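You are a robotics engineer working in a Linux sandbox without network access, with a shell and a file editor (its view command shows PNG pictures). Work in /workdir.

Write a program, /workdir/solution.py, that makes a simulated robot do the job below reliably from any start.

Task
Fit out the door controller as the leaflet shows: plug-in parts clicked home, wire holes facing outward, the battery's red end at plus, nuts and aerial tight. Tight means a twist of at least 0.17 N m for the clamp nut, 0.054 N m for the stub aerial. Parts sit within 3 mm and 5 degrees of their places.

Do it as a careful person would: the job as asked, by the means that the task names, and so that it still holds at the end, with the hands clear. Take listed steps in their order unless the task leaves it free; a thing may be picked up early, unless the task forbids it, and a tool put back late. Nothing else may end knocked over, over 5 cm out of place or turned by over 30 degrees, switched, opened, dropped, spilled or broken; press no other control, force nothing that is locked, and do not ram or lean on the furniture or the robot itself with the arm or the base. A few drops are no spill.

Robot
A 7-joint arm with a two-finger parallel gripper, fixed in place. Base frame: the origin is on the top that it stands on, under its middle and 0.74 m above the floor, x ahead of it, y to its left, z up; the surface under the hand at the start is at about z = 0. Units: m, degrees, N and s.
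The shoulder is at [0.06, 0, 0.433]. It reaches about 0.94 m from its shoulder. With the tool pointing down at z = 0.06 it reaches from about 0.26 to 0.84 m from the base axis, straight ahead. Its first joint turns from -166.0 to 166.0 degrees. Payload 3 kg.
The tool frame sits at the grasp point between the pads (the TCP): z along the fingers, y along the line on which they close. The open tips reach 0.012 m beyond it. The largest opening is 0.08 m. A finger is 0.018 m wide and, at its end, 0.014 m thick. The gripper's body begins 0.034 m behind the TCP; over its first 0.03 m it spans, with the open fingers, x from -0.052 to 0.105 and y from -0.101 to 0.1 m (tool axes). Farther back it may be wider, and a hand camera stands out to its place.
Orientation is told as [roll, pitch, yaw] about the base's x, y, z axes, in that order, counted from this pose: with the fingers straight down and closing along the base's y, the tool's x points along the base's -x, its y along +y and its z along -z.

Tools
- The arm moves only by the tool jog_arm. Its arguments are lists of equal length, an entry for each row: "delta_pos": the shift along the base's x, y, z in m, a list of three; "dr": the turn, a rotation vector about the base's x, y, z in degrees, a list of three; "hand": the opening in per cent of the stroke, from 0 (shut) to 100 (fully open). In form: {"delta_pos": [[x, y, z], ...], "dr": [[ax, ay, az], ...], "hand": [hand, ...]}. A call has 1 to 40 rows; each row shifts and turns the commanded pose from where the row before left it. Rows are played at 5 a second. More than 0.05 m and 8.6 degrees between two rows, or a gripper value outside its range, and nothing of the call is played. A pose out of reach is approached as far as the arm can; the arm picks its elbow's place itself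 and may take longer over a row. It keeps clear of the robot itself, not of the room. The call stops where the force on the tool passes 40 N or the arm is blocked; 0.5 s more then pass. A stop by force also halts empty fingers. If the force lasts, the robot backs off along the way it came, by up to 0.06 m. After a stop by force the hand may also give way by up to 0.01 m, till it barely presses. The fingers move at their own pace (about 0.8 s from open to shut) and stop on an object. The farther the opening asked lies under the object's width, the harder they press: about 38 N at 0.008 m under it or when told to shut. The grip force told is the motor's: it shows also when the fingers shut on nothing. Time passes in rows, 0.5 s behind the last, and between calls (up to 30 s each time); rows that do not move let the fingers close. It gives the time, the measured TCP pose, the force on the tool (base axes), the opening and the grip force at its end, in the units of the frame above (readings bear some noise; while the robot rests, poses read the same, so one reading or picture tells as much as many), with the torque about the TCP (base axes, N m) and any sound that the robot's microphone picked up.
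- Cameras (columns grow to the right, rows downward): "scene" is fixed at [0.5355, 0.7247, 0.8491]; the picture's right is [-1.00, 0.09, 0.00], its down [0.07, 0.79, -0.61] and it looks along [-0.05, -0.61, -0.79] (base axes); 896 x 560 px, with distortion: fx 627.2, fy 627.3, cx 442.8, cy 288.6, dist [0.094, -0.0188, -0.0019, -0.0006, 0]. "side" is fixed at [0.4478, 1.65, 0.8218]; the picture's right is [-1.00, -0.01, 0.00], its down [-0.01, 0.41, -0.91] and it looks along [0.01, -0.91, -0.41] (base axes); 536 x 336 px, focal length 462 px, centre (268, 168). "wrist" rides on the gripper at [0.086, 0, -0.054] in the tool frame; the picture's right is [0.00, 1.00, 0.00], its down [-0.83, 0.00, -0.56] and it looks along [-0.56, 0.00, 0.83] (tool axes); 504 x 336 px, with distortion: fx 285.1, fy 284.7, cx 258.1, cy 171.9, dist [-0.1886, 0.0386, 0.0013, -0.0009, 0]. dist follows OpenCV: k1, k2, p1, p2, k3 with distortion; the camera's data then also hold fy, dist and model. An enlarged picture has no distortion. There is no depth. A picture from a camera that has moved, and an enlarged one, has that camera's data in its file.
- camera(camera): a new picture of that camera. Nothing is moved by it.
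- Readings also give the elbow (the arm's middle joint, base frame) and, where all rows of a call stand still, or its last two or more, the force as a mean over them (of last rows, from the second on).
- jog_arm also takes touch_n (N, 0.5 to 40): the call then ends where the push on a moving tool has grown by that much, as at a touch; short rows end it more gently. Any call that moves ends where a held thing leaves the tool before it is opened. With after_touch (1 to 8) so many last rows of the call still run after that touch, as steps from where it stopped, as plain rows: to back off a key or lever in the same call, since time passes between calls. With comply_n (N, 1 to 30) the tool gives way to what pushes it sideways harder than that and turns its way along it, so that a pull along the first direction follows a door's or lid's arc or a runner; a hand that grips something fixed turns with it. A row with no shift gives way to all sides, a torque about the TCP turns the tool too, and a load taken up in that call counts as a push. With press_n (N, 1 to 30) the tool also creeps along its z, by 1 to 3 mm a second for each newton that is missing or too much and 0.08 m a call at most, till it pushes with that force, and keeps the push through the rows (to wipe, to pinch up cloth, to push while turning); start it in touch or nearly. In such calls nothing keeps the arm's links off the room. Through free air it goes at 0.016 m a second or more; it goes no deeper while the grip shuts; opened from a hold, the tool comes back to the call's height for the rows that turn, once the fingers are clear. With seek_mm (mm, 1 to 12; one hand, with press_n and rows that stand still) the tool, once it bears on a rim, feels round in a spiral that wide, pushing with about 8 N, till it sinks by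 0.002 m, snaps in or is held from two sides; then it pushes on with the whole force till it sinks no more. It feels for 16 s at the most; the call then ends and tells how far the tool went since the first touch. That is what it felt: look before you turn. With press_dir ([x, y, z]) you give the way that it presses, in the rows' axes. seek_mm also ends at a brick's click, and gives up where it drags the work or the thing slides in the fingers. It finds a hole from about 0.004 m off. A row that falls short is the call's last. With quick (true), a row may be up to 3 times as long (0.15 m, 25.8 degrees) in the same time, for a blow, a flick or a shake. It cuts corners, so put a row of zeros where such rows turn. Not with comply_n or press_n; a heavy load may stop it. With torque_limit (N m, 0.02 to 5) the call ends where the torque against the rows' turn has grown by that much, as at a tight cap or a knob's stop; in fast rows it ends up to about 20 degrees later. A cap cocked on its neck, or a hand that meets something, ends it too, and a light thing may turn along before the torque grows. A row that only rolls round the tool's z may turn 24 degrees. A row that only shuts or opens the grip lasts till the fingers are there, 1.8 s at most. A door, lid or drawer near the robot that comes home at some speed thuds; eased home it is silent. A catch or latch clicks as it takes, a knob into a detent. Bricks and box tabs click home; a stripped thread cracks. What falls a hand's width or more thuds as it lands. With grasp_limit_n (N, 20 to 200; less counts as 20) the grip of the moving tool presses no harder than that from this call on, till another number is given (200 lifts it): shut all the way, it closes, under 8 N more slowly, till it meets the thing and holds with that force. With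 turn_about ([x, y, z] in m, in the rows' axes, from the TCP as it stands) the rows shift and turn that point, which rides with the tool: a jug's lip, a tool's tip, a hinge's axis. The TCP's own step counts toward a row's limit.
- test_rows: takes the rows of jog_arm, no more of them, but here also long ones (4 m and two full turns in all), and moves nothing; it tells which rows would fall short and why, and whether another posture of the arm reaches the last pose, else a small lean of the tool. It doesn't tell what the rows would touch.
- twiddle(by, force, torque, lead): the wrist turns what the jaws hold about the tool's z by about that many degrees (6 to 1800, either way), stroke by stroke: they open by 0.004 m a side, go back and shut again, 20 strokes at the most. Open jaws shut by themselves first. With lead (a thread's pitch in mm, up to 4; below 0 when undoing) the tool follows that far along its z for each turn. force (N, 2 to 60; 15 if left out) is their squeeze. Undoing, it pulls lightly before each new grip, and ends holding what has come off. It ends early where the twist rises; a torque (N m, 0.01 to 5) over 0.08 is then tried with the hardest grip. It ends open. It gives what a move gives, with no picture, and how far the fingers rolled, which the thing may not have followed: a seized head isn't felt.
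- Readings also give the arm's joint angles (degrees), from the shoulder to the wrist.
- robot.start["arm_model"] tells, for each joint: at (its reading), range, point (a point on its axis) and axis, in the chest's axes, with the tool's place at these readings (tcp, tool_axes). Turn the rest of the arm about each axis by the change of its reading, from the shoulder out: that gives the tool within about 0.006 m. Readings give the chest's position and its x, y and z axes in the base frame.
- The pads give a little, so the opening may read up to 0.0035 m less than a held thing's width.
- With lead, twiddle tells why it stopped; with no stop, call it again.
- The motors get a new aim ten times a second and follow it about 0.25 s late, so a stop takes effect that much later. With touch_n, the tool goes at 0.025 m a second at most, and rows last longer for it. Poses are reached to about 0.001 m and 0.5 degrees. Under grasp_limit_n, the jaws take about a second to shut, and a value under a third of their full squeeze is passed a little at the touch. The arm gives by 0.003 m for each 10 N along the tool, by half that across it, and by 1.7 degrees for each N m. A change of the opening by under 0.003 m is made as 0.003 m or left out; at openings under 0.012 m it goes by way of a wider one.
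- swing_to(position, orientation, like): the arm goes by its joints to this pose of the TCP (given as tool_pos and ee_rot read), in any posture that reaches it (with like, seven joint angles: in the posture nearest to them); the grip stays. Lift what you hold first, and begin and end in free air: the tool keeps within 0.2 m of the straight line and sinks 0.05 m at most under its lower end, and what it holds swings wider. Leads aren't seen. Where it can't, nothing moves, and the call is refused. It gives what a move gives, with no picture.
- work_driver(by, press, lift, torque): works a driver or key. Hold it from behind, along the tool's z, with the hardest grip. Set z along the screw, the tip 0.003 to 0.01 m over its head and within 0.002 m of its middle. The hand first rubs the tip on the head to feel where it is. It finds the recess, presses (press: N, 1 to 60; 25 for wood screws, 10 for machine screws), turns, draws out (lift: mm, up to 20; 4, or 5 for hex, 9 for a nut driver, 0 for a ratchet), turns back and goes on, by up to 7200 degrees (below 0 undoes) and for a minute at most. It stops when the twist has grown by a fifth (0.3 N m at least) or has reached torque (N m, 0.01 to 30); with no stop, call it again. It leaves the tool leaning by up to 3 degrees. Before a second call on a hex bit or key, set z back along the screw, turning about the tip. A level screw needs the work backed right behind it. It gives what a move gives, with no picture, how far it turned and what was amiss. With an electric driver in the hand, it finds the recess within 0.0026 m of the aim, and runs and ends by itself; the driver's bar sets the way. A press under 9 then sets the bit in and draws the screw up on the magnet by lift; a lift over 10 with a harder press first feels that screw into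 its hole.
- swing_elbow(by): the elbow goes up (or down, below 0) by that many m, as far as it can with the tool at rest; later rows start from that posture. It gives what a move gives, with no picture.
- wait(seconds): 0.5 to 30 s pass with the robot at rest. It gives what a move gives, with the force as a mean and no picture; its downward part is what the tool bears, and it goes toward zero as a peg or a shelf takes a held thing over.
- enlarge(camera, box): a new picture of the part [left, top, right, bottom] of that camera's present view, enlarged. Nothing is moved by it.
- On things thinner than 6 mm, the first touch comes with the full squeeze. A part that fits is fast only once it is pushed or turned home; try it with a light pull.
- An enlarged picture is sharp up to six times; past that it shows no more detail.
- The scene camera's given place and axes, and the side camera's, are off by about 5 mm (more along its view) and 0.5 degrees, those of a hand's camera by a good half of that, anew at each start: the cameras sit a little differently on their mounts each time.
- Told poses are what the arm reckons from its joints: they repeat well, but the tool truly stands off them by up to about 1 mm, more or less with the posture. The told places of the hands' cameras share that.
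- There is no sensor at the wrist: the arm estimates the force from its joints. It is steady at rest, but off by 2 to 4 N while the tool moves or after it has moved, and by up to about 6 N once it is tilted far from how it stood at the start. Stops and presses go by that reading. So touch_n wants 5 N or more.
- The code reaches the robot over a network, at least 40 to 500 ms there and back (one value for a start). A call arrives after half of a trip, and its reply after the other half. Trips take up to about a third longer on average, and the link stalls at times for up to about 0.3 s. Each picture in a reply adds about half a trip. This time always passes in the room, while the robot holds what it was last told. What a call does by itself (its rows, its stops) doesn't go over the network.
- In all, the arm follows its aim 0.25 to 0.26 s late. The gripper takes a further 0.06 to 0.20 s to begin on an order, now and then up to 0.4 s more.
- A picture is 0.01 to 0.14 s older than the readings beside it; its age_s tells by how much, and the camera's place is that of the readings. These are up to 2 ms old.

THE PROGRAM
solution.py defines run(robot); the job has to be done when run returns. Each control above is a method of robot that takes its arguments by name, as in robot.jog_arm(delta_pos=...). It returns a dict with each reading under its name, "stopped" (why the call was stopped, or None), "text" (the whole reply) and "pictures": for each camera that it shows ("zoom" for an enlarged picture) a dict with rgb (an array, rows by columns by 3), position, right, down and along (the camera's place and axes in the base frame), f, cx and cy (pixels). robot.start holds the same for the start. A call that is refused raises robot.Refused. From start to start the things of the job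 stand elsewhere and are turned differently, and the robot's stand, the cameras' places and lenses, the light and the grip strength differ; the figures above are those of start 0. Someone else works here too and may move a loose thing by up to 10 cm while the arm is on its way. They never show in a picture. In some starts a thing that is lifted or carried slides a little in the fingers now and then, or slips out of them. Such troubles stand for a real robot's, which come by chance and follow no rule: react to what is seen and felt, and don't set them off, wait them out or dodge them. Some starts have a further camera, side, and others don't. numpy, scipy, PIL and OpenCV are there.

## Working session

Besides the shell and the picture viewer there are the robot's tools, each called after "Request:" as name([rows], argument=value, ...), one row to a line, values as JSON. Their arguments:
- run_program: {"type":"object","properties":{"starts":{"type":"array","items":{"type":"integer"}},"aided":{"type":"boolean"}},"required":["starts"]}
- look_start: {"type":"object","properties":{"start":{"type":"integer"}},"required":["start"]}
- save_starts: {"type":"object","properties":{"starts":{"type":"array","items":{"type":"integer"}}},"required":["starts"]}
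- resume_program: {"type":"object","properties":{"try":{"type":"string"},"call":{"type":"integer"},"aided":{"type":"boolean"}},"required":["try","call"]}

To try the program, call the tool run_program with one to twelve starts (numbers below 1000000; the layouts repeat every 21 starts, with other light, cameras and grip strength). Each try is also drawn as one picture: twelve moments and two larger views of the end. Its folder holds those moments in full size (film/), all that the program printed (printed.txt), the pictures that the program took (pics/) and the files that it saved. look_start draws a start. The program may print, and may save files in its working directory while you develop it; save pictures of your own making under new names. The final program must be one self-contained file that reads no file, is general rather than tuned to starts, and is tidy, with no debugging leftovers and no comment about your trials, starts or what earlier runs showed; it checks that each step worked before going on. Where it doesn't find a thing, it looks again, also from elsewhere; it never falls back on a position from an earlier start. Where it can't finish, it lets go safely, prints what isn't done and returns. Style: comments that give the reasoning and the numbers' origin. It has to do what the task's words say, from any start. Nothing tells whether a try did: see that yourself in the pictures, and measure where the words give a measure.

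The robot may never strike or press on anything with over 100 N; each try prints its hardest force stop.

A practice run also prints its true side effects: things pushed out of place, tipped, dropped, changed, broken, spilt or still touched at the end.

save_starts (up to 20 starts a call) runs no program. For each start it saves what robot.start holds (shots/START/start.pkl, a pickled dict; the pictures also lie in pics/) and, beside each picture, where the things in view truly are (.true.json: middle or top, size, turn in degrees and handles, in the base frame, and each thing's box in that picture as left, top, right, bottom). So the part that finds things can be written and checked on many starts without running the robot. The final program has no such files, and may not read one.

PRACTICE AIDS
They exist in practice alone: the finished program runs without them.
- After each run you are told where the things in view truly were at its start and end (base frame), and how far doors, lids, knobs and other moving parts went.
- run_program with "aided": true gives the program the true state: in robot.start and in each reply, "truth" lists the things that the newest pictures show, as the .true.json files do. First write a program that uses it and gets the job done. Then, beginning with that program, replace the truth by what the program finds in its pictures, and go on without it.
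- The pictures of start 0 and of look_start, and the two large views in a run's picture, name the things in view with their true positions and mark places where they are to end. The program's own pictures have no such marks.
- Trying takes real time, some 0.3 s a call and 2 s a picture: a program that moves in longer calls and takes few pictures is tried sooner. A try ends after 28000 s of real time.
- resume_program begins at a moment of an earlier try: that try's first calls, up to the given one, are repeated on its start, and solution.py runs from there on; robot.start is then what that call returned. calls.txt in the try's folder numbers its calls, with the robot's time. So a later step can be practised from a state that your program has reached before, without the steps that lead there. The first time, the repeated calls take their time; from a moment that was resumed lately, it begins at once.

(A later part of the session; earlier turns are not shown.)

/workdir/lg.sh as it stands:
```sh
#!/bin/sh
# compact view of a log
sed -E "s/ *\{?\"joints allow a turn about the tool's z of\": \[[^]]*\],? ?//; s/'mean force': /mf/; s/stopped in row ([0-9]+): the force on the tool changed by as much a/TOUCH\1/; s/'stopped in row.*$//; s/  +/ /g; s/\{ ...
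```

```bash
cd /workdir; grep -v "^[0-9]* swing_to" runs/011_start12/texts.txt | grep -E "^(400|401) " | cut -c1-1500; echo; grep twiddle runs/011_start12/texts.txt | cut -c1-1200 | head -5; grep -o "heard[^|]*" runs/011_start*/texts.txt | sort | uniq -c
```

```text
400 jog_arm {'touch_n': 8} [ -0.24   0.07 -11.39] 0.0 time_s: 711.0 | tool_pos: [0.4236, 0.117, 0.0458] | ee_rot: [0.1, -42.6, -45.1] | ft_force: [2.0, -2.2, 2.6] | ft_torque: [0.23, 0.15, 0.14] | opening: 0.018 | finger_force: 34.6 | joint angles: [94.1, 66.7, -31.8, 142.6, 71.3, -7.7, 49.6] | elbow: [0.0812, 0.32, 0.4938] | joints allow a turn about the tool's z of: [80.0, -360.0] | chest position: [0.0, -0.0002, 0.4331] | chest axes: [[1.0, 0.0, 0.0], [0.0, 1.0, 0.0], [0.0, 0.0, 1.0]] | stopped in row 4: the force on the tool changed by as much as was asked; the commanded pose now lies on the row's line, as far along as the tool got
401 jog_arm {'touch_n': 30} [ -0.14   0.77 -15.99] 0.0 time_s: 713.9 | tool_pos: [0.421, 0.1198, 0.0376] | ee_rot: [0.3, -43.1, -45.2] | ft_force: [-8.4, 2.3, 25.6] | ft_torque: [0.15, 0.04, 0.22] | opening: 0.0184 | finger_force: 35.2 | joint angles: [95.6, 68.8, -31.6, 141.6, 71.8, -6.9, 51.2] | elbow: [0.072, 0.3229, 0.4818] | joints allow a turn about the tool's z of: [160.0, -360.0] | chest position: [-0.0001, -0.0002, 0.4331] | chest axes: [[1.0, 0.0, 0.0003], [0.0, 1.0, 0.0001], [-0.0003, -0.0001, 1.0]]

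1944 twiddle {'by': 1800, 'force': 20, 'torque': 0.25, 'lead': 1.0} [0.]  time_s: 3259.1 | tool_pos: [0.4099, 0.0778, 0.0926] | ee_rot: [0.4, 0.0, -140.5] | ft_force: [-0.2, -0.9, -0.1] | mean force: [-0.28, -0.58, 0.2] | ft_torque: [0.08, -0.21, 0.0] | opening: 0.0357 | finger_force: 0.1 | joint angles: [40.4, 27.2, -13.5, 151.2, 69.0, 6.2, 100.0] | elbow: [0.2369, 0.125, 0.6773] | chest position: [0.0, -0.0002, 0.4331] | chest axes: [[1.0, 0.0, 0.0], [0.0, 1.0, 0.0], [0.0, 0.0, 1.0]] | stops so far: 1, the hardest at 50 N | fingers rolled: 1190.0 | strokes: 7
1945 twiddle {'by': 1800, 'force': 20, 'torque': 0.25, 'lead': 1.0} [0.]  time_s: 3319.8 | tool_pos: [0.41, 0.0776, 0.09] | ee_rot: [-0.1, -0.3, -141.2] | ft_force: [0.8, -1.2, 1.2] | mean force: [0.79, -1.26, 1.41] | ft_torque: [0.12, 0.02, -0.05] | opening: 0.0354 | finger_force: 0.1 | joint angles: [39.4, 27.6, -12.9, 150.9, 67.8, 6.5, 101.4] | elbow: [0.2399, 0.1239, 0.6759] | chest position: [0.0, -0.0002, 0.4331] | chest axes: [[1.0, 0.0, 0.0], [0.0, 1.0, 0.0], [0.0, 0.0, 1.0]] | stops so far: 1, the hardest at 50 N | fingers rolled: 900.0 | strokes: 6
1946 twiddle {'by': 1800, 'force': 20, 'torque': 0.25, 'lead': 1.0} [0.]  time_s: 3345.1 | tool_pos: [0.4103, 0.0781, 0.0896] | ee_rot: [-0.5, -0.5, -95.9] | ft_force: [-0.7, -0.9, 0.9] | mean force: [-0.58, -0.81, 0.82] | ft_torque: [0.05, -0.03, -0.04] | opening: 0.0357 | finger_force: 0.1 | joint angles: [30.5, 26.5, -5.6, 152.7, 56.1, 2.8, 65.3] | elbow: [0.2491, 0.1021, 0.679] | chest position: [0.0, -0.0002, 0.4331] | chest axes: [[1.0, 0.0, 0.0], [0.0, 1.0, 0.0], [0.0, 0.0, 1.0]] | stops so far: 1, the hardest at 50 N | fingers rolled: 141.0 | strokes: 3 | stopped: the twist at the wrist rose to the torque asked for
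1989 twiddle {'by': 1800, 'force': 20, 'torque': 0.25, 'lead': 1.0} [0.]  time_s: 3482.8 | tool_pos: [0.3603, 0.0282, 0.0936] | ee_rot: [-1.3, 1.6, 108.8] | ft_force: [0.5, -0.3, -0.4] | mean force: [0.49, -0.35, -0.46] | ft_torque: [0.06, -0.02, 0.09] | opening: 0.035 | finger_force: 0.1 | joint angles: [8.2, 29.6, 6.9, 141.9, 146.1, -8.8, 118.9] | elbow: [0.283, 0.042, 0.6681] | chest position: [0.0, -0.0002, 0.4331] | chest axes: [[1.0, 0.0, 0.0], [0.0, 1.0, 0.0], [0.0, 0.0, 1.0]] | stops so far: 1, the hardest at 50 N | fingers rolled: 1150.0 | strokes: 7
1990 twiddle {'by': 1800, 'force': 20, 'torque': 0.25, 'lead': 1.0} [0.]  time_s: 3543.3 | tool_pos: [0.36, 0.0288, 0.0939] | ee_rot: [-0.3, 1.7, 107.9] | ft_force: [-1.3, -0.9, 1.3] | mean force: [-1.14, -0.84, 0.79] | ft_torque: [0.24, -0.34, -0.09] | opening: 0.035 | finger_force: 0.1 | joint angles: [7.3, 30.1, 8.0, 141.3, 146.0, -10.1, 119.9] | elbow: [0.2859, 0.0401, 0.666] | chest position: [0.0, -0.0002, 0.4331] | chest axes: [[1.0, 0.0, 0.0], [0.0, 1.0, 0.0], [0.0, 0.0, 1.0]] | stops so far: 1, the hardest at 50 N | fingers rolled: 900.0 | strokes: 6
      5 runs/011_start0/texts.txt:heard: snap
      1 runs/011_start0/texts.txt:heard: snap 
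      4 runs/011_start0/texts.txt:heard: thud
      5 runs/011_start12/texts.txt:heard: snap
      2 runs/011_start12/texts.txt:heard: snap 
      1 runs/011_start12/texts.txt:heard: thud
      1 runs/011_start12/texts.txt:heard: thud 
```

```bash
cd /workdir; ./lg.sh runs/011_start12/out.txt | sed -n '241,575p' | grep -v "interpret\|shares" | grep -v "jog \[" | cut -c1-190
```

```text
1374 2185 PLAN blue plug up [-0. 1. 0.] width 22.5 8 at [0. 9.5 14.9] lean 30 30 stage [358. 272.] up [0. 1. 0.] 4.4
1375 2191 jog  [0. 0. 0.] z 163.3 F [0.4, -1.4, 1.2] o 79.9 {mf[0.33, -1.34, 1.14],}
1378 2199 last_look d155 [-0.2 -0.1 0.2 0.1 -0.1 -0.1]
1379 2202 jog  [-0.2 -0.6 0. ] z 84.5 F [0.5, -0.7, 1.0] o 30.6}
1380 2203 jog  [0.2 0.6 -43.8] z 40.2 F [0.4, -0.9, 0.4] o 30.6}
1381 2205 jog {'touch_n': 7} [-0.3 -0. -14.5] z 25.6 F [-0.3, 0.6, 1.0] o 30.6}
1382 2206 jog  [0. 0. 0.] z 25.7 F [-0.3, 0.4, 1.2] o 21.8 {mf[-0.32, 0.59, 1.18],}
1383 2208 jog  [0. 0. 60.8] z 86.0 F [-0.2, -1.5, 0.4] o 21.8}
1384 2208 look_in_hand d156 [-0.1 -0.1 0.4 -0.1 -0.3 0.5]
1387 2214 look_in_hand d157 [0. 0. -0.2 -0.2 -0.1 -0.1]
1388 2216 jog  [0.6 0.1 0. ] z 86.7 F [0.4, -0.8, 1.6] o 21.8}
1389 2218 jog  [-0.5 0.1 -64.3] z 22.0 F [0.7, -1.9, 0.3] o 21.8}
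1390 2219 jog {'touch_n': 5} [0.3 -0.3 -5.1] z 17.4 F [0.9, -1.7, 3.5] o 21.8}
1391 2220 jog  [0. 0. 0.] z 17.3 F [0.5, -1.6, 1.9] o 30.9 {mf[0.7, -1.64, 2.3],}
1392 2222 jog  [0. 0. 66.6] z 83.7 F [1.2, -1.3, 0.8] o 30.9}
1396 2228 PLAN blue plug up [-0. 1. -0.] width 22.5 8 at [0. 15.4 23.4] lean 55 -35 SEAT 0.6
1397 2233 jog  [0. 0. 0.] z 127.6 F [0.1, -1.6, 0.3] o 79.6 {mf[0.08, -1.54, 0.28],}
1399 2237 last_look d159 [-0.3 0.5 0.1 0.1 -0.2 -0.4]
1400 2240 jog  [-0.2 0.7 0. ] z 86.5 F [-0.3, -0.3, 2.6] o 30.3}
1401 2241 jog  [0.7 -0.3 -47.9] z 38.0 F [0.9, -1.1, 2.3] o 30.3}
1402 2243 jog {'touch_n': 7} [-0.4 0.6 -14.4] z 24.4 F [0.7, -1.7, 2.8] o 30.3}
1403 2244 jog  [0. 0. 0.] z 24.1 F [0.5, -1.7, 2.9] o 21.8 {mf[0.58, -1.68, 2.92],}
1404 2246 jog  [0. 0. 68.9] z 92.8 F [-0.5, -0.9, 1.4] o 21.8}
1405 2246 look_in_hand d160 [-0.6 -0.1 -0.2 0.2 -0.3 0.4]
1407 2254 swi  [0.] z 100.6 F [0.4, -1.1, -0.2] o 0.0 the held thing left the tool; the commanded pose is now the 
1407 2254 TROUBLE in seat stopped on the way: the held thing left the tool; the commanded pose is now the measured one
1408 2255 jog  [0. 0. 0.] z 100.7 F [0.3, -1.3, 0.3] o 30.9 {mf[0.22, -1.28, 0.15],}
1409 2257 jog  [0. 0. 30.] z 130.9 F [1.2, -0.5, 1.2] o 30.9}
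1422 2278 PLAN blue plug up [-1. 0. 0.] width 16.0 8 at [-14.4 0. 23.6] lean 60 -30 SEAT 0.5
1423 2284 jog  [0. 0. 0.] z 143.0 F [1.0, -1.1, 1.6] o 79.9 {mf[0.95, -1.22, 1.57],}
1425 2288 last_look d164 [0.1 -0.5 0.2 -0.4 -0.2 -0.7]
1426 2290 jog  [0.7 -0.5 0. ] z 121.6 F [1.2, -2.6, 2.7] o 24.1}
1427 2292 jog  [-0.4 -0.1 -61.8] z 59.8 F [2.7, -2.6, 3.2] o 24.1}
1428 2294 jog {'touch_n': 7} [0.1 0.4 -15. ] z 44.3 F [1.9, -2.1, 2.5] o 24.1}
1429 2295 jog  [0. 0. 0.] z 44.5 F [1.9, -1.9, 2.7] o 15.0 {mf[1.91, -1.96, 2.58],}
1430 2297 jog  [0. 0. 49.7] z 94.0 F [1.5, -2.9, 2.1] o 15.0}
1431 2297 look_in_hand d165 [-0.2 -0.1 0.5 0.1 -0. -0.2]
1432 2297 REFUSED swing_to it found no way there; nothing moved
1432 2297 TROUBLE in seat the arm refused a swing: it found no way there; nothing moved
1433 2300 jog  [0. 0. 0.] z 93.7 F [1.5, -2.8, 2.3] o 24.1 {mf[1.53, -2.63, 2.22],}
1434 2302 jog  [0. 0. 30.] z 123.9 F [0.9, -3.1, 1.7] o 24.1}
1443 2313 PLAN blue plug up [-1. -0. -0.01] width 16.0 8 at [-11.1 0. 19. ] lean 60 -30 SEAT 0.5
1444 2318 jog  [0. 0. 0.] z 149.2 F [-0.1, -1.1, 0.2] o 79.9 {mf[-0.02, -1.14, 0.3],}
1446 2322 last_look d167 [-0.4 -0.2 0.3 0. 0.1 -0.2]
1447 2324 jog  [-0.5 -0.1 0. ] z 92.2 F [2.3, -2.0, 3.2] o 24.5}
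1448 2325 jog  [0.6 -0.3 -36. ] z 56.3 F [1.6, -2.1, 1.9] o 24.5}
1449 2327 jog {'touch_n': 7} [-0.4 0. -15.1] z 41.7 F [1.5, -1.7, 2.8] o 24.5}
1450 2328 jog  [0. 0. 0.] z 41.8 F [2.3, -1.4, 4.1] o 15.3 {mf[2.06, -1.44, 3.47],}
1451 2330 jog  [0. 0. 50.3] z 91.9 F [0.9, -1.5, 1.9] o 15.3}
1452 2330 look_in_hand d168 [-0.1 0. 0.8 -0.1 -0.1 0.2]
1455 2340 jog  [0.4 0.1 -33.7] z 54.7 F [1.2, -1.0, 0.7] o 15.3}
1456 2340 look_in_hand d169 [1.1 1.5 0.1 -3.9 4.2 0.3]
1458 2340 line_up d170 [0.3 -0.1 -0. 0. -0.2 -0. ]
1459 2343 jog  [-1.5 -1.8 -5.9] z 48.3 F [1.1, -1.2, 0.3] o 15.3}
1460 2345 jog {'touch_n': 8} [-0.3 -0.1 -10.3] z 41.8 F [0.4, -1.8, 4.5] o 15.3 TOUCH6
1461 2347 jog {'touch_n': 30} [-0.9 -0.4 -10.8] z 39.2 F [-1.5, -2.2, 27.3] o 15.3'heard': 'snap'}
1462 2349 jog  [0. 0. 0.] z 39.2 F [1.0, -1.6, 1.2] o 20.4 {mf[1.04, -1.44, 1.38],}
1463 2351 jog  [0. 0. 44.8] z 74.5 F [-0.2, -1.5, 1.3] o 20.4}
1463 2351 FITTED blue plug cpu 528 real 4343
1463 2351 PLAN green plug up [-0.02 0.99 -0.1 ] width 30.0 8 at [0. 7.6 18.4] lean 1 -5 stage [372. 303.] up [0. 1. 0.] 3.9
1464 2357 jog  [0. 0. 0.] z 74.7 F [-0.4, -1.3, 1.2] o 79.9 {mf[-0.28, -1.34, 1.27],}
1467 2363 last_look d171 [0.1 -0.3 0.3 0.3 -0.5 -0.1]
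1468 2366 jog  [0.3 -0.5 0. ] z 82.3 F [0.1, -0.9, 0.2] o 37.7}
1469 2367 jog  [-0.3 0.4 -43. ] z 40.3 F [0.4, 0.0, 0.4] o 37.7}
1470 2369 jog {'touch_n': 7} [0.2 -0.2 -16. ] z 23.9 F [0.2, -1.1, 0.8] o 37.7}
1471 2370 jog  [0. 0. 0.] z 24.0 F [0.3, -1.1, 0.9] o 29.2 {mf[0.4, -0.97, 0.79],}
1472 2372 jog  [0. 0. 60.3] z 84.4 F [0.7, -1.6, 0.4] o 29.2}
1473 2372 look_in_hand d172 [0. 0.1 0.1 0.3 0.5 0.4]
1476 2377 look_in_hand d173 [-0.2 0.5 -2.1 -0.1 9.3 0.3]
1477 2379 jog  [0.4 -0.1 0. ] z 85.1 F [0.9, -2.2, 0.4] o 29.2}
1478 2381 jog  [-0.1 -0.2 -62.1] z 22.1 F [-0.5, -0.7, 0.9] o 29.2}
1479 2383 jog {'touch_n': 5} [-0.3 0.5 -4.6] z 19.3 F [0.2, -1.1, 1.3] o 29.2 TOUCH3
1480 2384 jog  [0. 0. 0.] z 19.2 F [0.3, -1.1, 1.1] o 38.1 {mf[0.3, -0.91, 0.98],}
1481 2386 jog  [0. 0. 63.6] z 83.0 F [0.9, -1.5, 1.1] o 38.1}
1485 2391 PLAN green plug up [-0. 1. -0.] width 30.0 8 at [0. 11.7 27. ] lean -30 60 SEAT 0.4
1486 2396 jog  [0. 0. 0.] z 141.2 F [0.3, -0.6, 0.9] o 79.9 {mf[0.33, -0.61, 1.1],}
1489 2403 last_look d175 [0.7 -0.4 -0.3 0.1 0. 0.1]
1490 2405 jog  [1.3 -0.4 0. ] z 83.6 F [0.9, -0.6, 2.0] o 38.4}
1491 2407 jog  [0.1 -0.2 -48.7] z 35.4 F [0.5, -0.2, 0.4] o 38.4}
1492 2409 jog {'touch_n': 7} [-0.6 0.1 -15.5] z 20.4 F [1.0, -0.7, 0.1] o 38.4}
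1493 2410 jog  [0. 0. 0.] z 20.5 F [1.0, -0.5, 0.0] o 28.9 {mf[1.05, -0.57, 0.01],}
1494 2412 jog  [0. 0. 69.3] z 89.1 F [0.2, -0.3, 1.0] o 28.9}
1495 2412 look_in_hand d176 [0.1 0.1 0.2 0.3 0.1 0.2]
1498 2422 jog  [0.6 -0.2 -33.6] z 61.3 F [-0.3, -0.2, 1.4] o 28.9}
1499 2422 look_in_hand d177 [-0.1 0. 0.2 -0. -0.4 -0.2]
1501 2422 line_up d178 [-0.1 -0.4 -0.3 -1.1 -1.1 0.1]
1502 2425 jog  [-0.7 0.1 -6.2] z 55.6 F [0.1, -0.4, 1.6] o 28.9}
1503 2427 jog {'touch_n': 8} [-0.1 0.1 -11.3] z 47.8 F [0.1, -0.7, 3.1] o 28.9 TOUCH6
1504 2429 jog {'touch_n': 30} [-0.7 0. -10.5] z 46.2 F [-5.6, -3.7, 31.2] o 28.9'heard': 'snap'}
1505 2431 jog  [0. 0. 0.] z 46.3 F [1.3, -0.3, 1.3] o 34.0 {mf[0.98, -0.26, 1.71],}
1506 2432 jog  [0. 0. 45.4] z 82.3 F [1.5, -0.1, 0.5] o 34.0}
1506 2432 FITTED green plug cpu 538 real 4506
1506 2432 PLAN orange plug up [1. 0. -0.] width 16.0 8 at [9. 0. 29.3] lean -30 60 stage [409. 333.] up [0. 0. 1.] 4.1
1507 2438 jog  [0. 0. 0.] z 82.2 F [1.7, 0.0, 0.5] o 79.9 {mf[1.59, -0.09, 0.57],}
1510 2445 last_look d179 [0.3 -0.6 0.1 0.1 -0. 0.2]
1511 2447 jog  [0.9 -0.8 0. ] z 84.2 F [0.1, -0.4, 0.9] o 23.5}
1512 2449 jog  [-0.1 0.1 -44.7] z 39.4 F [0.8, -0.9, 1.2] o 23.5}
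1513 2450 jog {'touch_n': 7} [-0.6 0.4 -14.9] z 24.4 F [-0.4, -1.4, 0.9] o 23.5}
1514 2452 jog  [0. 0. 0.] z 24.5 F [0.7, -0.9, 1.0] o 15.0 {mf[0.24, -1.13, 0.88],}
1515 2454 jog  [0. 0. 61.] z 85.9 F [0.3, -0.4, -0.4] o 15.0}
1516 2454 look_in_hand d180 [0. -0. -0.1 -0. 0.1 -0.1]
1519 2460 look_in_hand d181 [-0. 0.4 0.1 -0.4 -0. -0.1]
1520 2462 jog  [0.3 -0.3 0. ] z 98.6 F [0.8, 0.0, 1.3] o 15.0}
1521 2464 jog  [0.3 -0.2 -64.6] z 32.7 F [0.1, 0.8, 2.2] o 15.0}
1522 2466 jog {'touch_n': 5} [-0. 0.5 -4.2] z 29.6 F [-0.5, 0.5, 2.6] o 15.0}
1523 2468 jog  [0. 0. 0.] z 29.6 F [-0.2, 0.2, 2.4] o 24.1 {mf[-0.22, 0.29, 2.5],}
1524 2470 jog  [0. 0. 63.] z 92.2 F [0.2, -0.2, 0.9] o 24.1}
1528 2474 PLAN orange plug up [0. 0. 1.] width 16.0 8 at [0. 0. 19.4] lean 0 0 SEAT 0.7
1529 2479 jog  [0. 0. 0.] z 132.1 F [-0.1, 0.5, 0.6] o 79.9 {mf[-0.07, 0.68, 0.6],}
1532 2482 last_look d183 [-0.4 -0.3 0.1 0.2 -0.1 -0.6]
1533 2485 jog  [-0.2 -0.3 0. ] z 81.7 F [0.4, -1.2, 0.2] o 24.1}
1534 2486 jog  [0.2 -0.3 -47.3] z 34.3 F [0.2, -1.4, 0.9] o 24.1}
1535 2488 jog {'touch_n': 7} [-0.3 0.9 -14.9] z 19.4 F [0.6, -1.0, 0.4] o 24.1}
1536 2489 jog  [0. 0. 0.] z 19.6 F [0.5, -1.0, 0.6] o 15.3 {mf[0.52, -1.07, 0.51],}
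1537 2492 jog  [0. 0. 68.9] z 88.0 F [0.8, -1.9, -0.1] o 15.3}
1538 2492 look_in_hand d184 [0. 0.3 -0.1 -0.2 -0.1 -0.2]
1541 2500 jog  [-0.4 -0.3 -33.7] z 54.3 F [0.6, -1.5, 0.6] o 15.3}
1542 2500 look_in_hand d185 [-0.6 0. -1.3 -0. -0.2 0.2]
1544 2500 line_up d186 [0.4 0.2 0.7 -0. -0.1 -0.1]
1545 2503 jog  [0.9 0.1 -3.7] z 50.9 F [-0.2, -1.6, 0.1] o 15.3}
1546 2506 jog {'touch_n': 8} [0.1 -0.1 -11.1] z 42.0 F [-0.8, -0.8, 1.1] o 15.3 TOUCH6
1547 2508 jog {'touch_n': 30} [-0.1 0.1 -9.2] z 40.9 F [-7.1, -5.1, 22.4] o 15.3'heard': 'snap'}
1548 2509 jog  [0. 0. 0.] z 40.8 F [-0.2, -0.7, 0.3] o 20.4 {mf[-0.36, -0.71, 0.49],}
1549 2511 jog  [0. 0. 40.3] z 72.9 F [0.5, -1.9, 0.6] o 20.4}
1549 2511 FITTED orange plug cpu 547 real 4699
1549 2511 PLAN relay up [-0. 1. -0.] width 28.0 8 at [0. 11.1 29. ] lean 45 -45 SEAT 3.2
1550 2516 jog  [0. 0. 0.] z 72.7 F [0.5, -1.9, 0.6] o 79.9 {mf[0.53, -1.77, 0.57],}
1553 2521 last_look d187 [-0.2 -0.3 0.6 -0.5 0.6 -0. ]
1554 2524 jog  [-0.6 0.2 0. ] z 83.6 F [2.0, -2.0, 2.1] o 36.0}
1555 2525 jog  [0.3 -0.6 -47. ] z 37.7 F [0.2, -1.1, 1.1] o 36.0}
1556 2527 jog {'touch_n': 7} [-0.2 0.9 -16.1] z 20.7 F [1.2, -1.6, 1.5] o 36.0}
1557 2528 jog  [0. 0. 0.] z 21.1 F [1.1, -1.7, 1.5] o 27.2 {mf[1.11, -1.81, 1.34],}
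1558 2531 jog  [0. 0. 68.7] z 89.5 F [0.9, -0.7, -0.6] o 27.2}
1559 2531 look_in_hand d188 [0.4 0.2 0.2 0.5 -0.3 -0.5]
1560 2534 swi  [0.] z 339.9 F [1.9, -0.9, 0.9] o 0.0 the held thing left the tool; the commanded pose is now the {'heard': 'thud'}
1560 2534 TROUBLE in seat stopped on the way: the held thing left the tool; the commanded pose is now the measured one
1561 2535 jog  [0. 0. 0.] z 339.9 F [1.7, -0.6, 0.9] o 36.0 {mf[1.83, -0.82, 1.0],}
1562 2537 jog  [0. 0. 30.] z 369.9 F [0.8, -1.2, 1.6] o 36.0}
1575 2558 PLAN relay up [0. 1. -0.] width 28.0 8 at [0. 8.1 32.4] lean 45 -45 SEAT 1.1
1576 2564 jog  [0. 0. 0.] z 136.9 F [1.1, -1.1, 0.2] o 79.9 {mf[1.09, -1.14, 0.1],}
1579 2570 last_look d192 [-0.1 -0.4 0.2 -0.2 0.2 -0.2]
1580 2572 jog  [0.2 -0.5 0. ] z 83.9 F [0.0, -2.1, 1.5] o 35.7}
1581 2574 jog  [-0.6 0.1 -42.3] z 41.8 F [0.7, -1.4, 0.4] o 35.7}
1582 2576 jog {'touch_n': 7} [0.7 -0.3 -15.2] z 28.6 F [0.4, -1.1, 2.0] o 35.7 TOUCH4
1583 2577 jog  [0. 0. 0.] z 28.6 F [1.1, -1.5, 1.5] o 27.2 {mf[0.88, -1.34, 1.51],}
1584 2579 jog  [0. 0. 60.9] z 89.0 F [1.2, -1.9, 0.2] o 27.2}
1585 2579 look_in_hand d193 [0.1 0.5 0.4 0. 0.2 0.1]
1588 2591 jog  [-0. -0.3 -35. ] z 66.7 F [0.2, 0.4, 0.7] o 27.2}
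1589 2591 look_in_hand d194 [-0.7 -0.1 -0.3 0.3 0.1 -0.3]
1591 2591 line_up d195 [0.5 -0.9 0.4 0.3 -0.1 -0.3]
1592 2594 jog  [1.2 -1.1 -5.3] z 61.6 F [0.8, 0.2, 0.1] o 27.2}
1593 2596 jog {'touch_n': 8} [0.2 0.3 -9.8] z 58.2 F [0.2, 2.2, 2.3] o 27.2 TOUCH4
1594 2598 jog {'touch_n': 30} [0.5 0.1 -13.4] z 52.1 F [-9.4, 1.1, 24.0] o 27.2'heard': 'snap'}
1595 2600 jog  [0. 0. 0.] z 52.1 F [-0.2, 1.0, 1.2] o 32.3 {mf[-0.45, 1.06, 1.5],}
1596 2602 jog  [0. 0. 49.3] z 94.0 F [0.1, 0.0, 0.3] o 32.3}
1596 2602 FITTED relay cpu 562 real 4923
1596 2602 PLAN relay up [0.04 0.92 -0.38] width 28.0 8 at [0. 8.9 19.2] lean 8 -15 stage [369. 314.] up [0. 1. 0.] 1.3
1597 2606 jog  [0. 0. 0.] z 93.8 F [0.2, 0.0, 0.4] o 79.9 {mf[0.22, 0.05, 0.4],}
1600 2612 last_look d196 [0.1 -0.2 0.2 -1. -0.5 -1.2]
1601 2614 jog  [0.5 -0.1 0. ] z 83.7 F [0.7, -1.7, -0.5] o 36.0}
1602 2616 jog  [-0.1 0.1 -45.6] z 38.0 F [-0.3, -0.2, 0.6] o 36.0}
1603 2617 jog {'touch_n': 7} [-0.2 0.2 -14.9] z 23.3 F [1.2, -1.2, -0.1] o 36.0}
1604 2619 jog  [0. 0. 0.] z 23.5 F [1.3, -1.0, 0.2] o 27.2 {mf[1.21, -1.22, 0.0],}
1605 2621 jog  [0. 0. 67.9] z 91.7 F [0.6, -1.6, 0.0] o 27.2}
1606 2621 look_in_hand d197 [0.1 -0.2 -0.4 -0.3 -0.1 -0.4]
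1609 2626 look_in_hand d198 [0. 0.1 -0.2 -0. 0.1 0.1]
1610 2628 jog  [0.1 0.2 -0. ] z 89.1 F [1.2, -0.8, 0.3] o 27.2}
1611 2630 jog  [-0. 0.5 -64.1] z 24.9 F [0.8, -1.3, 0.8] o 27.2}
1612 2632 jog {'touch_n': 5} [0.1 -0.9 -5.4] z 19.2 F [0.6, -1.4, 0.7] o 27.2}
1613 2633 jog  [0. 0. 0.] z 19.1 F [0.7, -1.4, 1.1] o 36.4 {mf[0.63, -1.52, 1.14],}
1614 2635 jog  [0. 0. 63.8] z 82.9 F [-0.3, -1.2, 1.2] o 36.4}
1618 2640 PLAN relay up [0. 1. -0.] width 28.0 8 at [0. 11.6 28.4] lean -30 60 stage [369. 298.] up [0. 0. 1.] 1.2
1619 2645 jog  [0. 0. 0.] z 126.2 F [-0.4, 0.0, 0.6] o 79.9 {mf[-0.45, 0.07, 0.67],}
1622 2653 last_look d200 [-0.1 -0.9 0. 0.1 -0. -0. ]
1623 2655 jog  [-0.2 -1.1 0. ] z 83.6 F [0.4, -0.5, 0.9] o 36.0}
1624 2657 jog  [0. -0.2 -46.5] z 37.4 F [-0.2, -0.5, 0.9] o 36.0}
1625 2659 jog {'touch_n': 7} [-0.2 -0.5 -15.3] z 21.8 F [0.0, -2.2, 1.1] o 36.0}
1626 2660 jog  [0. 0. 0.] z 22.0 F [-0.1, -2.0, 0.7] o 27.2 {mf[-0.05, -2.09, 1.17],}
1627 2662 jog  [0. 0. 69.1] z 91.5 F [1.6, -1.0, 0.9] o 27.2}
1628 2662 look_in_hand d201 [-0.1 -0.2 -0.3 0. 0.2 -0.2]
1631 2670 look_in_hand d202 [-0.3 0.9 -0.5 -0. -0.2 -0.1]
1632 2671 jog  [0.4 -0.2 0. ] z 97.7 F [-0.2, -1.6, 1.6] o 27.2}
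1633 2673 jog  [-0.6 0.1 -63.5] z 33.8 F [0.9, -1.2, 2.5] o 27.2}
1634 2675 jog {'touch_n': 5} [0.5 0.6 -5.1] z 29.4 F [1.0, -1.2, 4.9] o 27.2}
1635 2677 jog  [0. 0. 0.] z 29.4 F [0.9, -0.9, 2.6] o 36.4 {mf[1.02, -1.06, 2.94],}
1636 2679 jog  [0. 0. 62.6] z 90.8 F [0.6, -0.9, 2.5] o 36.4}
1640 2683 PLAN relay up [0. 0. 1.] width 21.0 8 at [0. 0. 23.] lean 0 0 SEAT 1.2
1641 2688 jog  [0. 0. 0.] z 142.9 F [0.3, -0.6, -0.4] o 79.9 {mf[0.41, -0.57, -0.25],}
1643 2691 last_look d204 [-0.5 0.1 0.4 0.1 -0.1 -0.6]
1644 2693 jog  [0. -0. 0.] z 80.6 F [0.5, -2.0, 0.3] o 29.2}
1645 2695 jog  [-0.8 -0. -42.6] z 38.2 F [1.6, -0.5, 1.4] o 29.2}
1646 2696 jog {'touch_n': 7} [0.7 -0.4 -15.2] z 22.5 F [0.4, -1.1, 1.1] o 29.2}
1647 2698 jog  [0. 0. 0.] z 22.8 F [0.5, -0.9, 1.3] o 21.1 {mf[0.37, -1.0, 1.23],}
1648 2700 jog  [0. 0. 68.7] z 72.6 F [-0.2, -1.3, -0.5] o 0.0 stopped in row 5: the held thing left the tool; the commande
1648 2700 TROUBLE in take stopped: stopped in row 5: the held thing left the tool; the commanded pose is now the measured one
1649 2701 jog  [0. 0. 0.] z 72.6 F [0.1, -1.1, -0.2] o 29.9 {mf[0.01, -1.21, -0.27],}
1650 2703 jog  [0. 0. 30.] z 102.6 F [0.8, -1.5, -0.7] o 29.9}
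1659 2712 PLAN relay up [0. 0. 1.] width 21.0 8 at [0. 0. 23.] lean 0 0 SEAT 1.1
1660 2717 jog  [0. 0. 0.] z 126.9 F [0.1, -0.7, 0.7] o 79.6 {mf[0.1, -0.63, 0.83],}
1663 2724 last_look d206 [0.1 -0.4 0.3 0.1 -0. -0.3]
1664 2726 jog  [0.4 -0.7 0. ] z 80.9 F [0.1, -0.5, 0.4] o 29.2}
1665 2728 jog  [-0.1 0.1 -42.9] z 37.6 F [0.7, -1.4, 1.2] o 29.2}
1666 2730 jog {'touch_n': 7} [0. -0. -14.6] z 23.6 F [0.8, -2.6, 1.1] o 29.2}
1667 2731 jog  [0. 0. 0.] z 23.7 F [1.5, -2.3, 2.0] o 21.1 {mf[1.29, -2.39, 1.65],}
1668 2733 jog  [0. 0. 68.8] z 92.2 F [1.0, -1.0, 0.3] o 21.1}
1669 2733 look_in_hand d207 [-0.8 -0. -0.4 -0.2 0.1 -0. ]
1671 2739 jog  [0. -0.4 -41.4] z 57.5 F [0.6, -1.0, 0.0] o 21.1}
1672 2739 look_in_hand d208 [-1.1 -0.5 -0.2 0. 0.1 -0.1]
1674 2739 line_up d209 [0.4 -0.2 0.4 0.2 -0.1 -0. ]
1675 2742 jog  [1.5 0.3 -5.1] z 52.6 F [-0.1, -1.5, 0.0] o 21.1}
1676 2744 jog {'touch_n': 8} [-0.2 0.3 -9.8] z 49.8 F [-0.8, -2.1, 2.5] o 21.1 TOUCH4
1677 2746 jog {'touch_n': 30} [0.7 0.2 -14. ] z 43.2 F [-9.2, -4.0, 23.7] o 21.1'heard': 'snap'}
1678 2748 jog  [0. 0. 0.] z 43.1 F [0.4, -1.8, 0.2] o 25.8 {mf[0.3, -1.66, 0.59],}
1679 2750 jog  [0. 0. 38.] z 73.2 F [0.9, -0.2, -0.3] o 25.8}
1679 2750 FITTED relay cpu 577 real 5279
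1679 2750 PLAN radio module up [-0. 0. 1.] width 40.0 8 at [0. 0. 22.5] lean 0 0 SEAT 3.0
1680 2755 jog  [0. 0. 0.] z 73.1 F [0.6, -0.5, 0.3] o 79.6 {mf[0.59, -0.54, 0.39],}
1683 2758 last_look d210 [-0.3 0.2 0.4 -0.1 -0. -0.1]
1684 2760 jog  [-0.4 0.2 0. ] z 80.6 F [0.5, -0.8, 1.0] o 47.6}
1685 2762 jog  [-0.3 -0.1 -35.1] z 45.5 F [1.5, -2.4, 2.2] o 47.6}
1686 2763 jog {'touch_n': 7} [0.3 -0.1 -15. ] z 30.5 F [0.7, -2.0, 0.9] o 47.6}
1687 2765 jog  [0. 0. 0.] z 30.5 F [0.8, -1.8, 1.2] o 37.1 {mf[0.71, -1.85, 1.2],}
1688 2767 jog  [0. 0. 60.6] z 91.3 F [-0.8, -0.8, 0.4] o 37.1}
1689 2767 look_in_hand d211 [0.1 -0. -0. 0.1 0. 0. ]
1692 2775 jog  [-0.1 -0.5 -33.9] z 57.2 F [1.6, -2.0, 0.0] o 37.1}
1693 2775 look_in_hand d212 [-1. 0.3 -0.3 0.3 0.2 -0. ]
1695 2775 line_up d213 [0.4 -0.3 0.4 0.1 -0.1 0.1]
1696 2778 jog  [1.7 -0.3 -5.2] z 52.1 F [0.7, -0.7, 0.7] o 37.1}
1697 2780 jog {'touch_n': 8} [-0.1 0.5 -10.9] z 48.5 F [-0.8, -1.5, 2.6] o 37.1 TOUCH5
1698 2782 jog {'touch_n': 30} [0.3 0.3 -14.3] z 42.0 F [-0.3, -1.8, 2.4] o 37.1 stopped in row 8: the force on the tool passed its limit at'heard': 'snap', 'stops so far': '1, the hardest at
1699 2784 jog  [0. 0. 0.] z 41.9 F [0.0, -1.3, 1.5] o 42.2 {mf[0.11, -1.33, 1.78],'stops so far': '1, the hardest at 50 N'}
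1700 2785 jog  [0. 0. 39.1] z 80.7 F [0.6, -1.2, -0.1] o 42.2'stops so far': '1, the hardest at 50 N'}
1700 2785 FITTED radio module cpu 582 real 5381
1700 2785 PLAN speech card up [0. -0. 1.] width 5.5 8 at [0. 0. 23.5] lean 0 0 SEAT 0.9
1701 2788 jog  [0. 0. 0.] z 81.2 F [0.5, -1.2, -0.2] o 79.9 {mf[0.45, -1.24, -0.03],'stops so far': '1, the hardest at 50 N'}
1702 2791 swi  [0.] z 81.0 F [-0.1, -1.4, 1.0] o 79.9 {'stops so far': '1, the hardest at 50 N'}
1703 2791 last_look d214 [-0.7 -1.5 -0.2 0.3 0.1 -0.3]
1704 2793 jog  [-0.5 -2.4 0. ] z 80.6 F [1.4, -1.7, 0.6] o 13.6'stops so far': '1, the hardest at 50 N'}
1705 2795 jog  [-0.2 1.4 -34.1] z 46.6 F [0.2, -1.6, 0.1] o 13.6'stops so far': '1, the hardest at 50 N'}
1706 2797 jog {'touch_n': 7} [-0. -0.4 -15.1] z 31.6 F [0.2, -0.8, 1.0] o 13.6'stops so far': '1, the hardest at 50 N'}
1707 2798 jog  [0. 0. 0.] z 31.3 F [2.2, -2.3, 0.8] o 4.8 {mf[1.58, -1.69, 0.71],'stops so far': '1, the hardest at 50 N'}
1708 2800 jog  [0. 0. 61.2] z 92.9 F [0.2, -1.5, 1.0] o 4.8'stops so far': '1, the hardest at 50 N'}
1709 2800 look_in_hand d215 [-0.3 0.1 -0.3 -1.5 0.9 -0. ]
1710 2806 swi  [0.] z 92.7 F [0.0, -0.9, 1.0] o 4.8 {'stops so far': '1, the hardest at 50 N'}
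1711 2808 jog  [0.1 0.1 -33.9] z 58.9 F [0.5, -2.3, 1.7] o 4.8'stops so far': '1, the hardest at 50 N'}
1712 2808 look_in_hand d216 [0.3 0.6 1. -2.2 1.4 -0.4]
1714 2808 line_up d217 [0.1 -0.1 -0.1 0.2 0.1 -0.1]
1715 2811 jog  [-0.2 -1.2 -7.3] z 51.2 F [-0.1, -1.9, 0.2] o 4.8'stops so far': '1, the hardest at 50 N'}
1716 2813 jog {'touch_n': 8} [0.5 0.3 -10.3] z 45.3 F [1.4, -1.0, -1.7] o 4.8 TOUCH6'stops so far': '1, the hardest at 50 N', 
1717 2815 jog {'touch_n': 30} [-1.5 -0.6 -11.4] z 42.8 F [3.1, 0.1, 17.5] o 4.8'heard': 'snap', 'stops so far': '1, the hardest at 50 N'}
1718 2817 jog  [0. 0. 0.] z 42.8 F [0.6, -2.1, 0.6] o 12.6 {mf[0.63, -1.92, 0.59],'stops so far': '1, the hardest at 50 N'}
1719 2818 jog  [0. 0. 38.4] z 72.8 F [0.2, -1.3, 0.0] o 12.6'stops so far': '1, the hardest at 50 N'}
1719 2818 FITTED speech card cpu 584 real 5495
1719 2818 PLAN battery up [-0. -0. 1.] width 43.0 8 at [0. -18. 41.] lean 0 0 SEAT 0.8
1720 2821 jog  [0. 0. 0.] z 72.8 F [0.3, -1.3, 0.1] o 79.9 {mf[0.32, -1.14, 0.09],'stops so far': '1, the hardest at 50 N'}
1721 2823 swi  [0.] z 122.9 F [0.3, -1.6, 1.3] o 79.9 {'stops so far': '1, the hardest at 50 N'}
1722 2828 swi  [0.] z 146.3 F [0.3, -0.9, 0.7] o 79.9 {'stops so far': '1, the hardest at 50 N'}
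1723 2830 swi  [0.] z 96.0 F [0.3, -1.1, 1.6] o 79.9 {'stops so far': '1, the hardest at 50 N'}
1724 2830 last_look d218 [-0.5 -0.3 -0.1 0.1 -0.1 -0. ]
1725 2832 jog  [-0.1 -0.3 0. ] z 96.0 F [0.7, -1.1, 2.1] o 51.0'stops so far': '1, the hardest at 50 N'}
1726 2834 jog  [-0.2 -0.4 -32. ] z 63.8 F [-0.4, -2.0, 1.1] o 51.0'stops so far': '1, the hardest at 50 N'}
1727 2835 jog {'touch_n': 7} [-0.2 0.6 -14.8] z 49.0 F [-0.4, -1.4, 0.3] o 51.0'stops so far': '1, the hardest at 50 N'}
1728 2837 jog  [0. 0. 0.] z 49.1 F [0.9, -1.7, 1.6] o 42.8 {mf[-0.21, -1.27, 1.26],'stops so far': '1, the hardest at 50 N'}
1729 2839 jog  [0. 0. 61.1] z 111.1 F [0.6, -1.1, -5.2] o 42.8'stops so far': '1, the hardest at 50 N'}
1730 2839 look_in_hand d219 [0.2 -0.4 0.1 0. -0.1 0.1]
1731 2843 swi  [0.] z 161.3 F [0.3, -2.4, -4.5] o 42.8 {'stops so far': '1, the hardest at 50 N'}
1732 2845 swi  [0.] z 147.2 F [0.7, -1.2, -3.7] o 42.8 {'stops so far': '1, the hardest at 50 N'}
1733 2847 jog  [-0.4 0.1 -72.4] z 75.5 F [1.2, -1.9, -4.2] o 42.8'stops so far': '1, the hardest at 50 N'}
1734 2847 look_in_hand d220 [-0.2 0.1 0. -0.1 0.1 -0. ]
1736 2847 line_up d221 [-0.3 -0.5 0. 0.3 0. -0.1]
1737 2851 jog  [0.6 -0.3 -6.6] z 68.4 F [0.5, -1.4, -4.1] o 42.8'stops so far': '1, the hardest at 50 N'}
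1738 2853 jog {'touch_n': 12} [0.1 0.2 -17.5] z 53.0 F [0.8, 0.0, 1.3] o 42.8'stops so far': '1, the hardest at 50 N'}
1739 2856 jog  [0. 0. 0.] z 53.4 F [1.0, -0.8, 1.0] o 47.9 {mf[0.88, -1.14, 0.65],'stops so far': '1, the hardest at 50 N'}
1740 2858 jog  [0. 0. 66.5] z 118.3 F [-0.3, -2.6, 1.6] o 47.9'stops so far': '1, the hardest at 50 N'}
1740 2858 FITTED battery cpu 586 real 5592
1741 2860 swi  [0.] z 257.8 F [-0.3, -1.8, 1.4] o 47.9 {'stops so far': '1, the hardest at 50 N'}
```

```bash
cd /workdir; sed -i "s/s\/'stopped in row.\*\$\/\/;/s\/'stopped in row.*\$\/\/; s\/ *{\\\\?'stops so far': '[^']*'\/\/;/" lg.sh; cat lg.sh; ./lg.sh runs/011_start0/out.txt | sed -n '55,142p;347,372p' | grep -v "shares" | grep -v "jog  \[" | cut -c1-190; grep -E "^(598|599|600) " runs/011_start0/texts.txt | cut -c1-1000
```

```text
#!/bin/sh
# compact view of a log
sed -E "s/ *\{?\"joints allow a turn about the tool's z of\": \[[^]]*\],? ?//; s/'mean force': /mf/; s/stopped in row ([0-9]+): the force on the tool changed by as much a/TOUCH\1/; s/'stopped in row.*$//; s/ *{\?'stops so far': '[^']*'//; s/  +/ /g; s/\{\}//; s/\[ /[/g" "$1"
598 jog_arm {'touch_n': 5} [ 0.15 -0.34 -7.71] 0.0 time_s: 968.4 | tool_pos: [0.3744, 0.2486, 0.0276] | ee_rot: [-0.3, 33.7, -179.9] | ft_force: [-0.2, -3.2, 5.5] | ft_torque: [0.24, 0.29, 0.14] | opening: 0.0274 | finger_force: 37.8 | joint angles: [44.5, 38.9, -2.3, 137.9, -136.2, 30.4, -1.6] | elbow: [0.2501, 0.1819, 0.6269] | joints allow a turn about the tool's z of: [190.0, -260.0] | chest position: [0.0001, -0.0001, 0.4331] | chest axes: [[1.0, 0.0, 0.0], [0.0, 1.0, 0.0], [0.0, 0.0, 1.0]] | stopped in row 2: the force on the tool changed by as much as was asked; the commanded pose now lies on the row's line, as far along as the tool got
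599 jog_arm {} [0. 0. 0.] 45.5 time_s: 969.6 | tool_pos: [0.3744, 0.2496, 0.0308] | ee_rot: [-0.6, 33.4, 179.9] | ft_force: [-0.7, -0.2, 8.2] | mean force: [-1.41, -3.07, 12.33] | ft_torque: [0.28, 0.27, -0.05] | opening: 0.0317 | finger_force: 0.5 | joint angles: [44.3, 38.3, -2.3, 138.1, -136.2, 29.7, -1.8] | elbow: [0.2491, 0.1801, 0.6301] | joints allow a turn about the tool's z of: [190.0, -260.0] | chest position: [0.0001, -0.0001, 0.4331] | chest axes: [[1.0, 0.0, 0.0001], [0.0, 1.0, 0.0001], [-0.0001, -0.0001, 1.0]] | stops so far: 1, the hardest at 107 N | stopped in row 1: the force on the tool passed its limit at 107 N (the readings are from after the stop); the commanded pose is now the measured one
600 jog_arm {} [ 0.    0.   53.43] 45.5 time_s: 971.3 | tool_pos: [0.374, 0.2486, 0.0838] | ee_rot: [-0.2, 33.3, -179.8] | ft_force: [1.4, -1.7, -0.1] | ft_torque: [0.11, 0.23, -0.05] | opening: 0.0366 | finger_force: 0.0 | joint angles: [45.3, 28.3, -4.5, 143.3, -131.2, 25.8, -8.6] | elbow: [0.221, 0.1539, 0.6719] | joints allow a turn about the tool's z of: [140.0, -260.0] | chest position: [0.0001, -0.0001, 0.4331] | chest axes: [[1.0, 0.0, 0.0], [0.0, 1.0, 0.0], [0.0, 0.0, 1.0]] | stops so far: 1, the hardest at 107 Nsed: -e expression #1, char 228: Unmatched \{
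```

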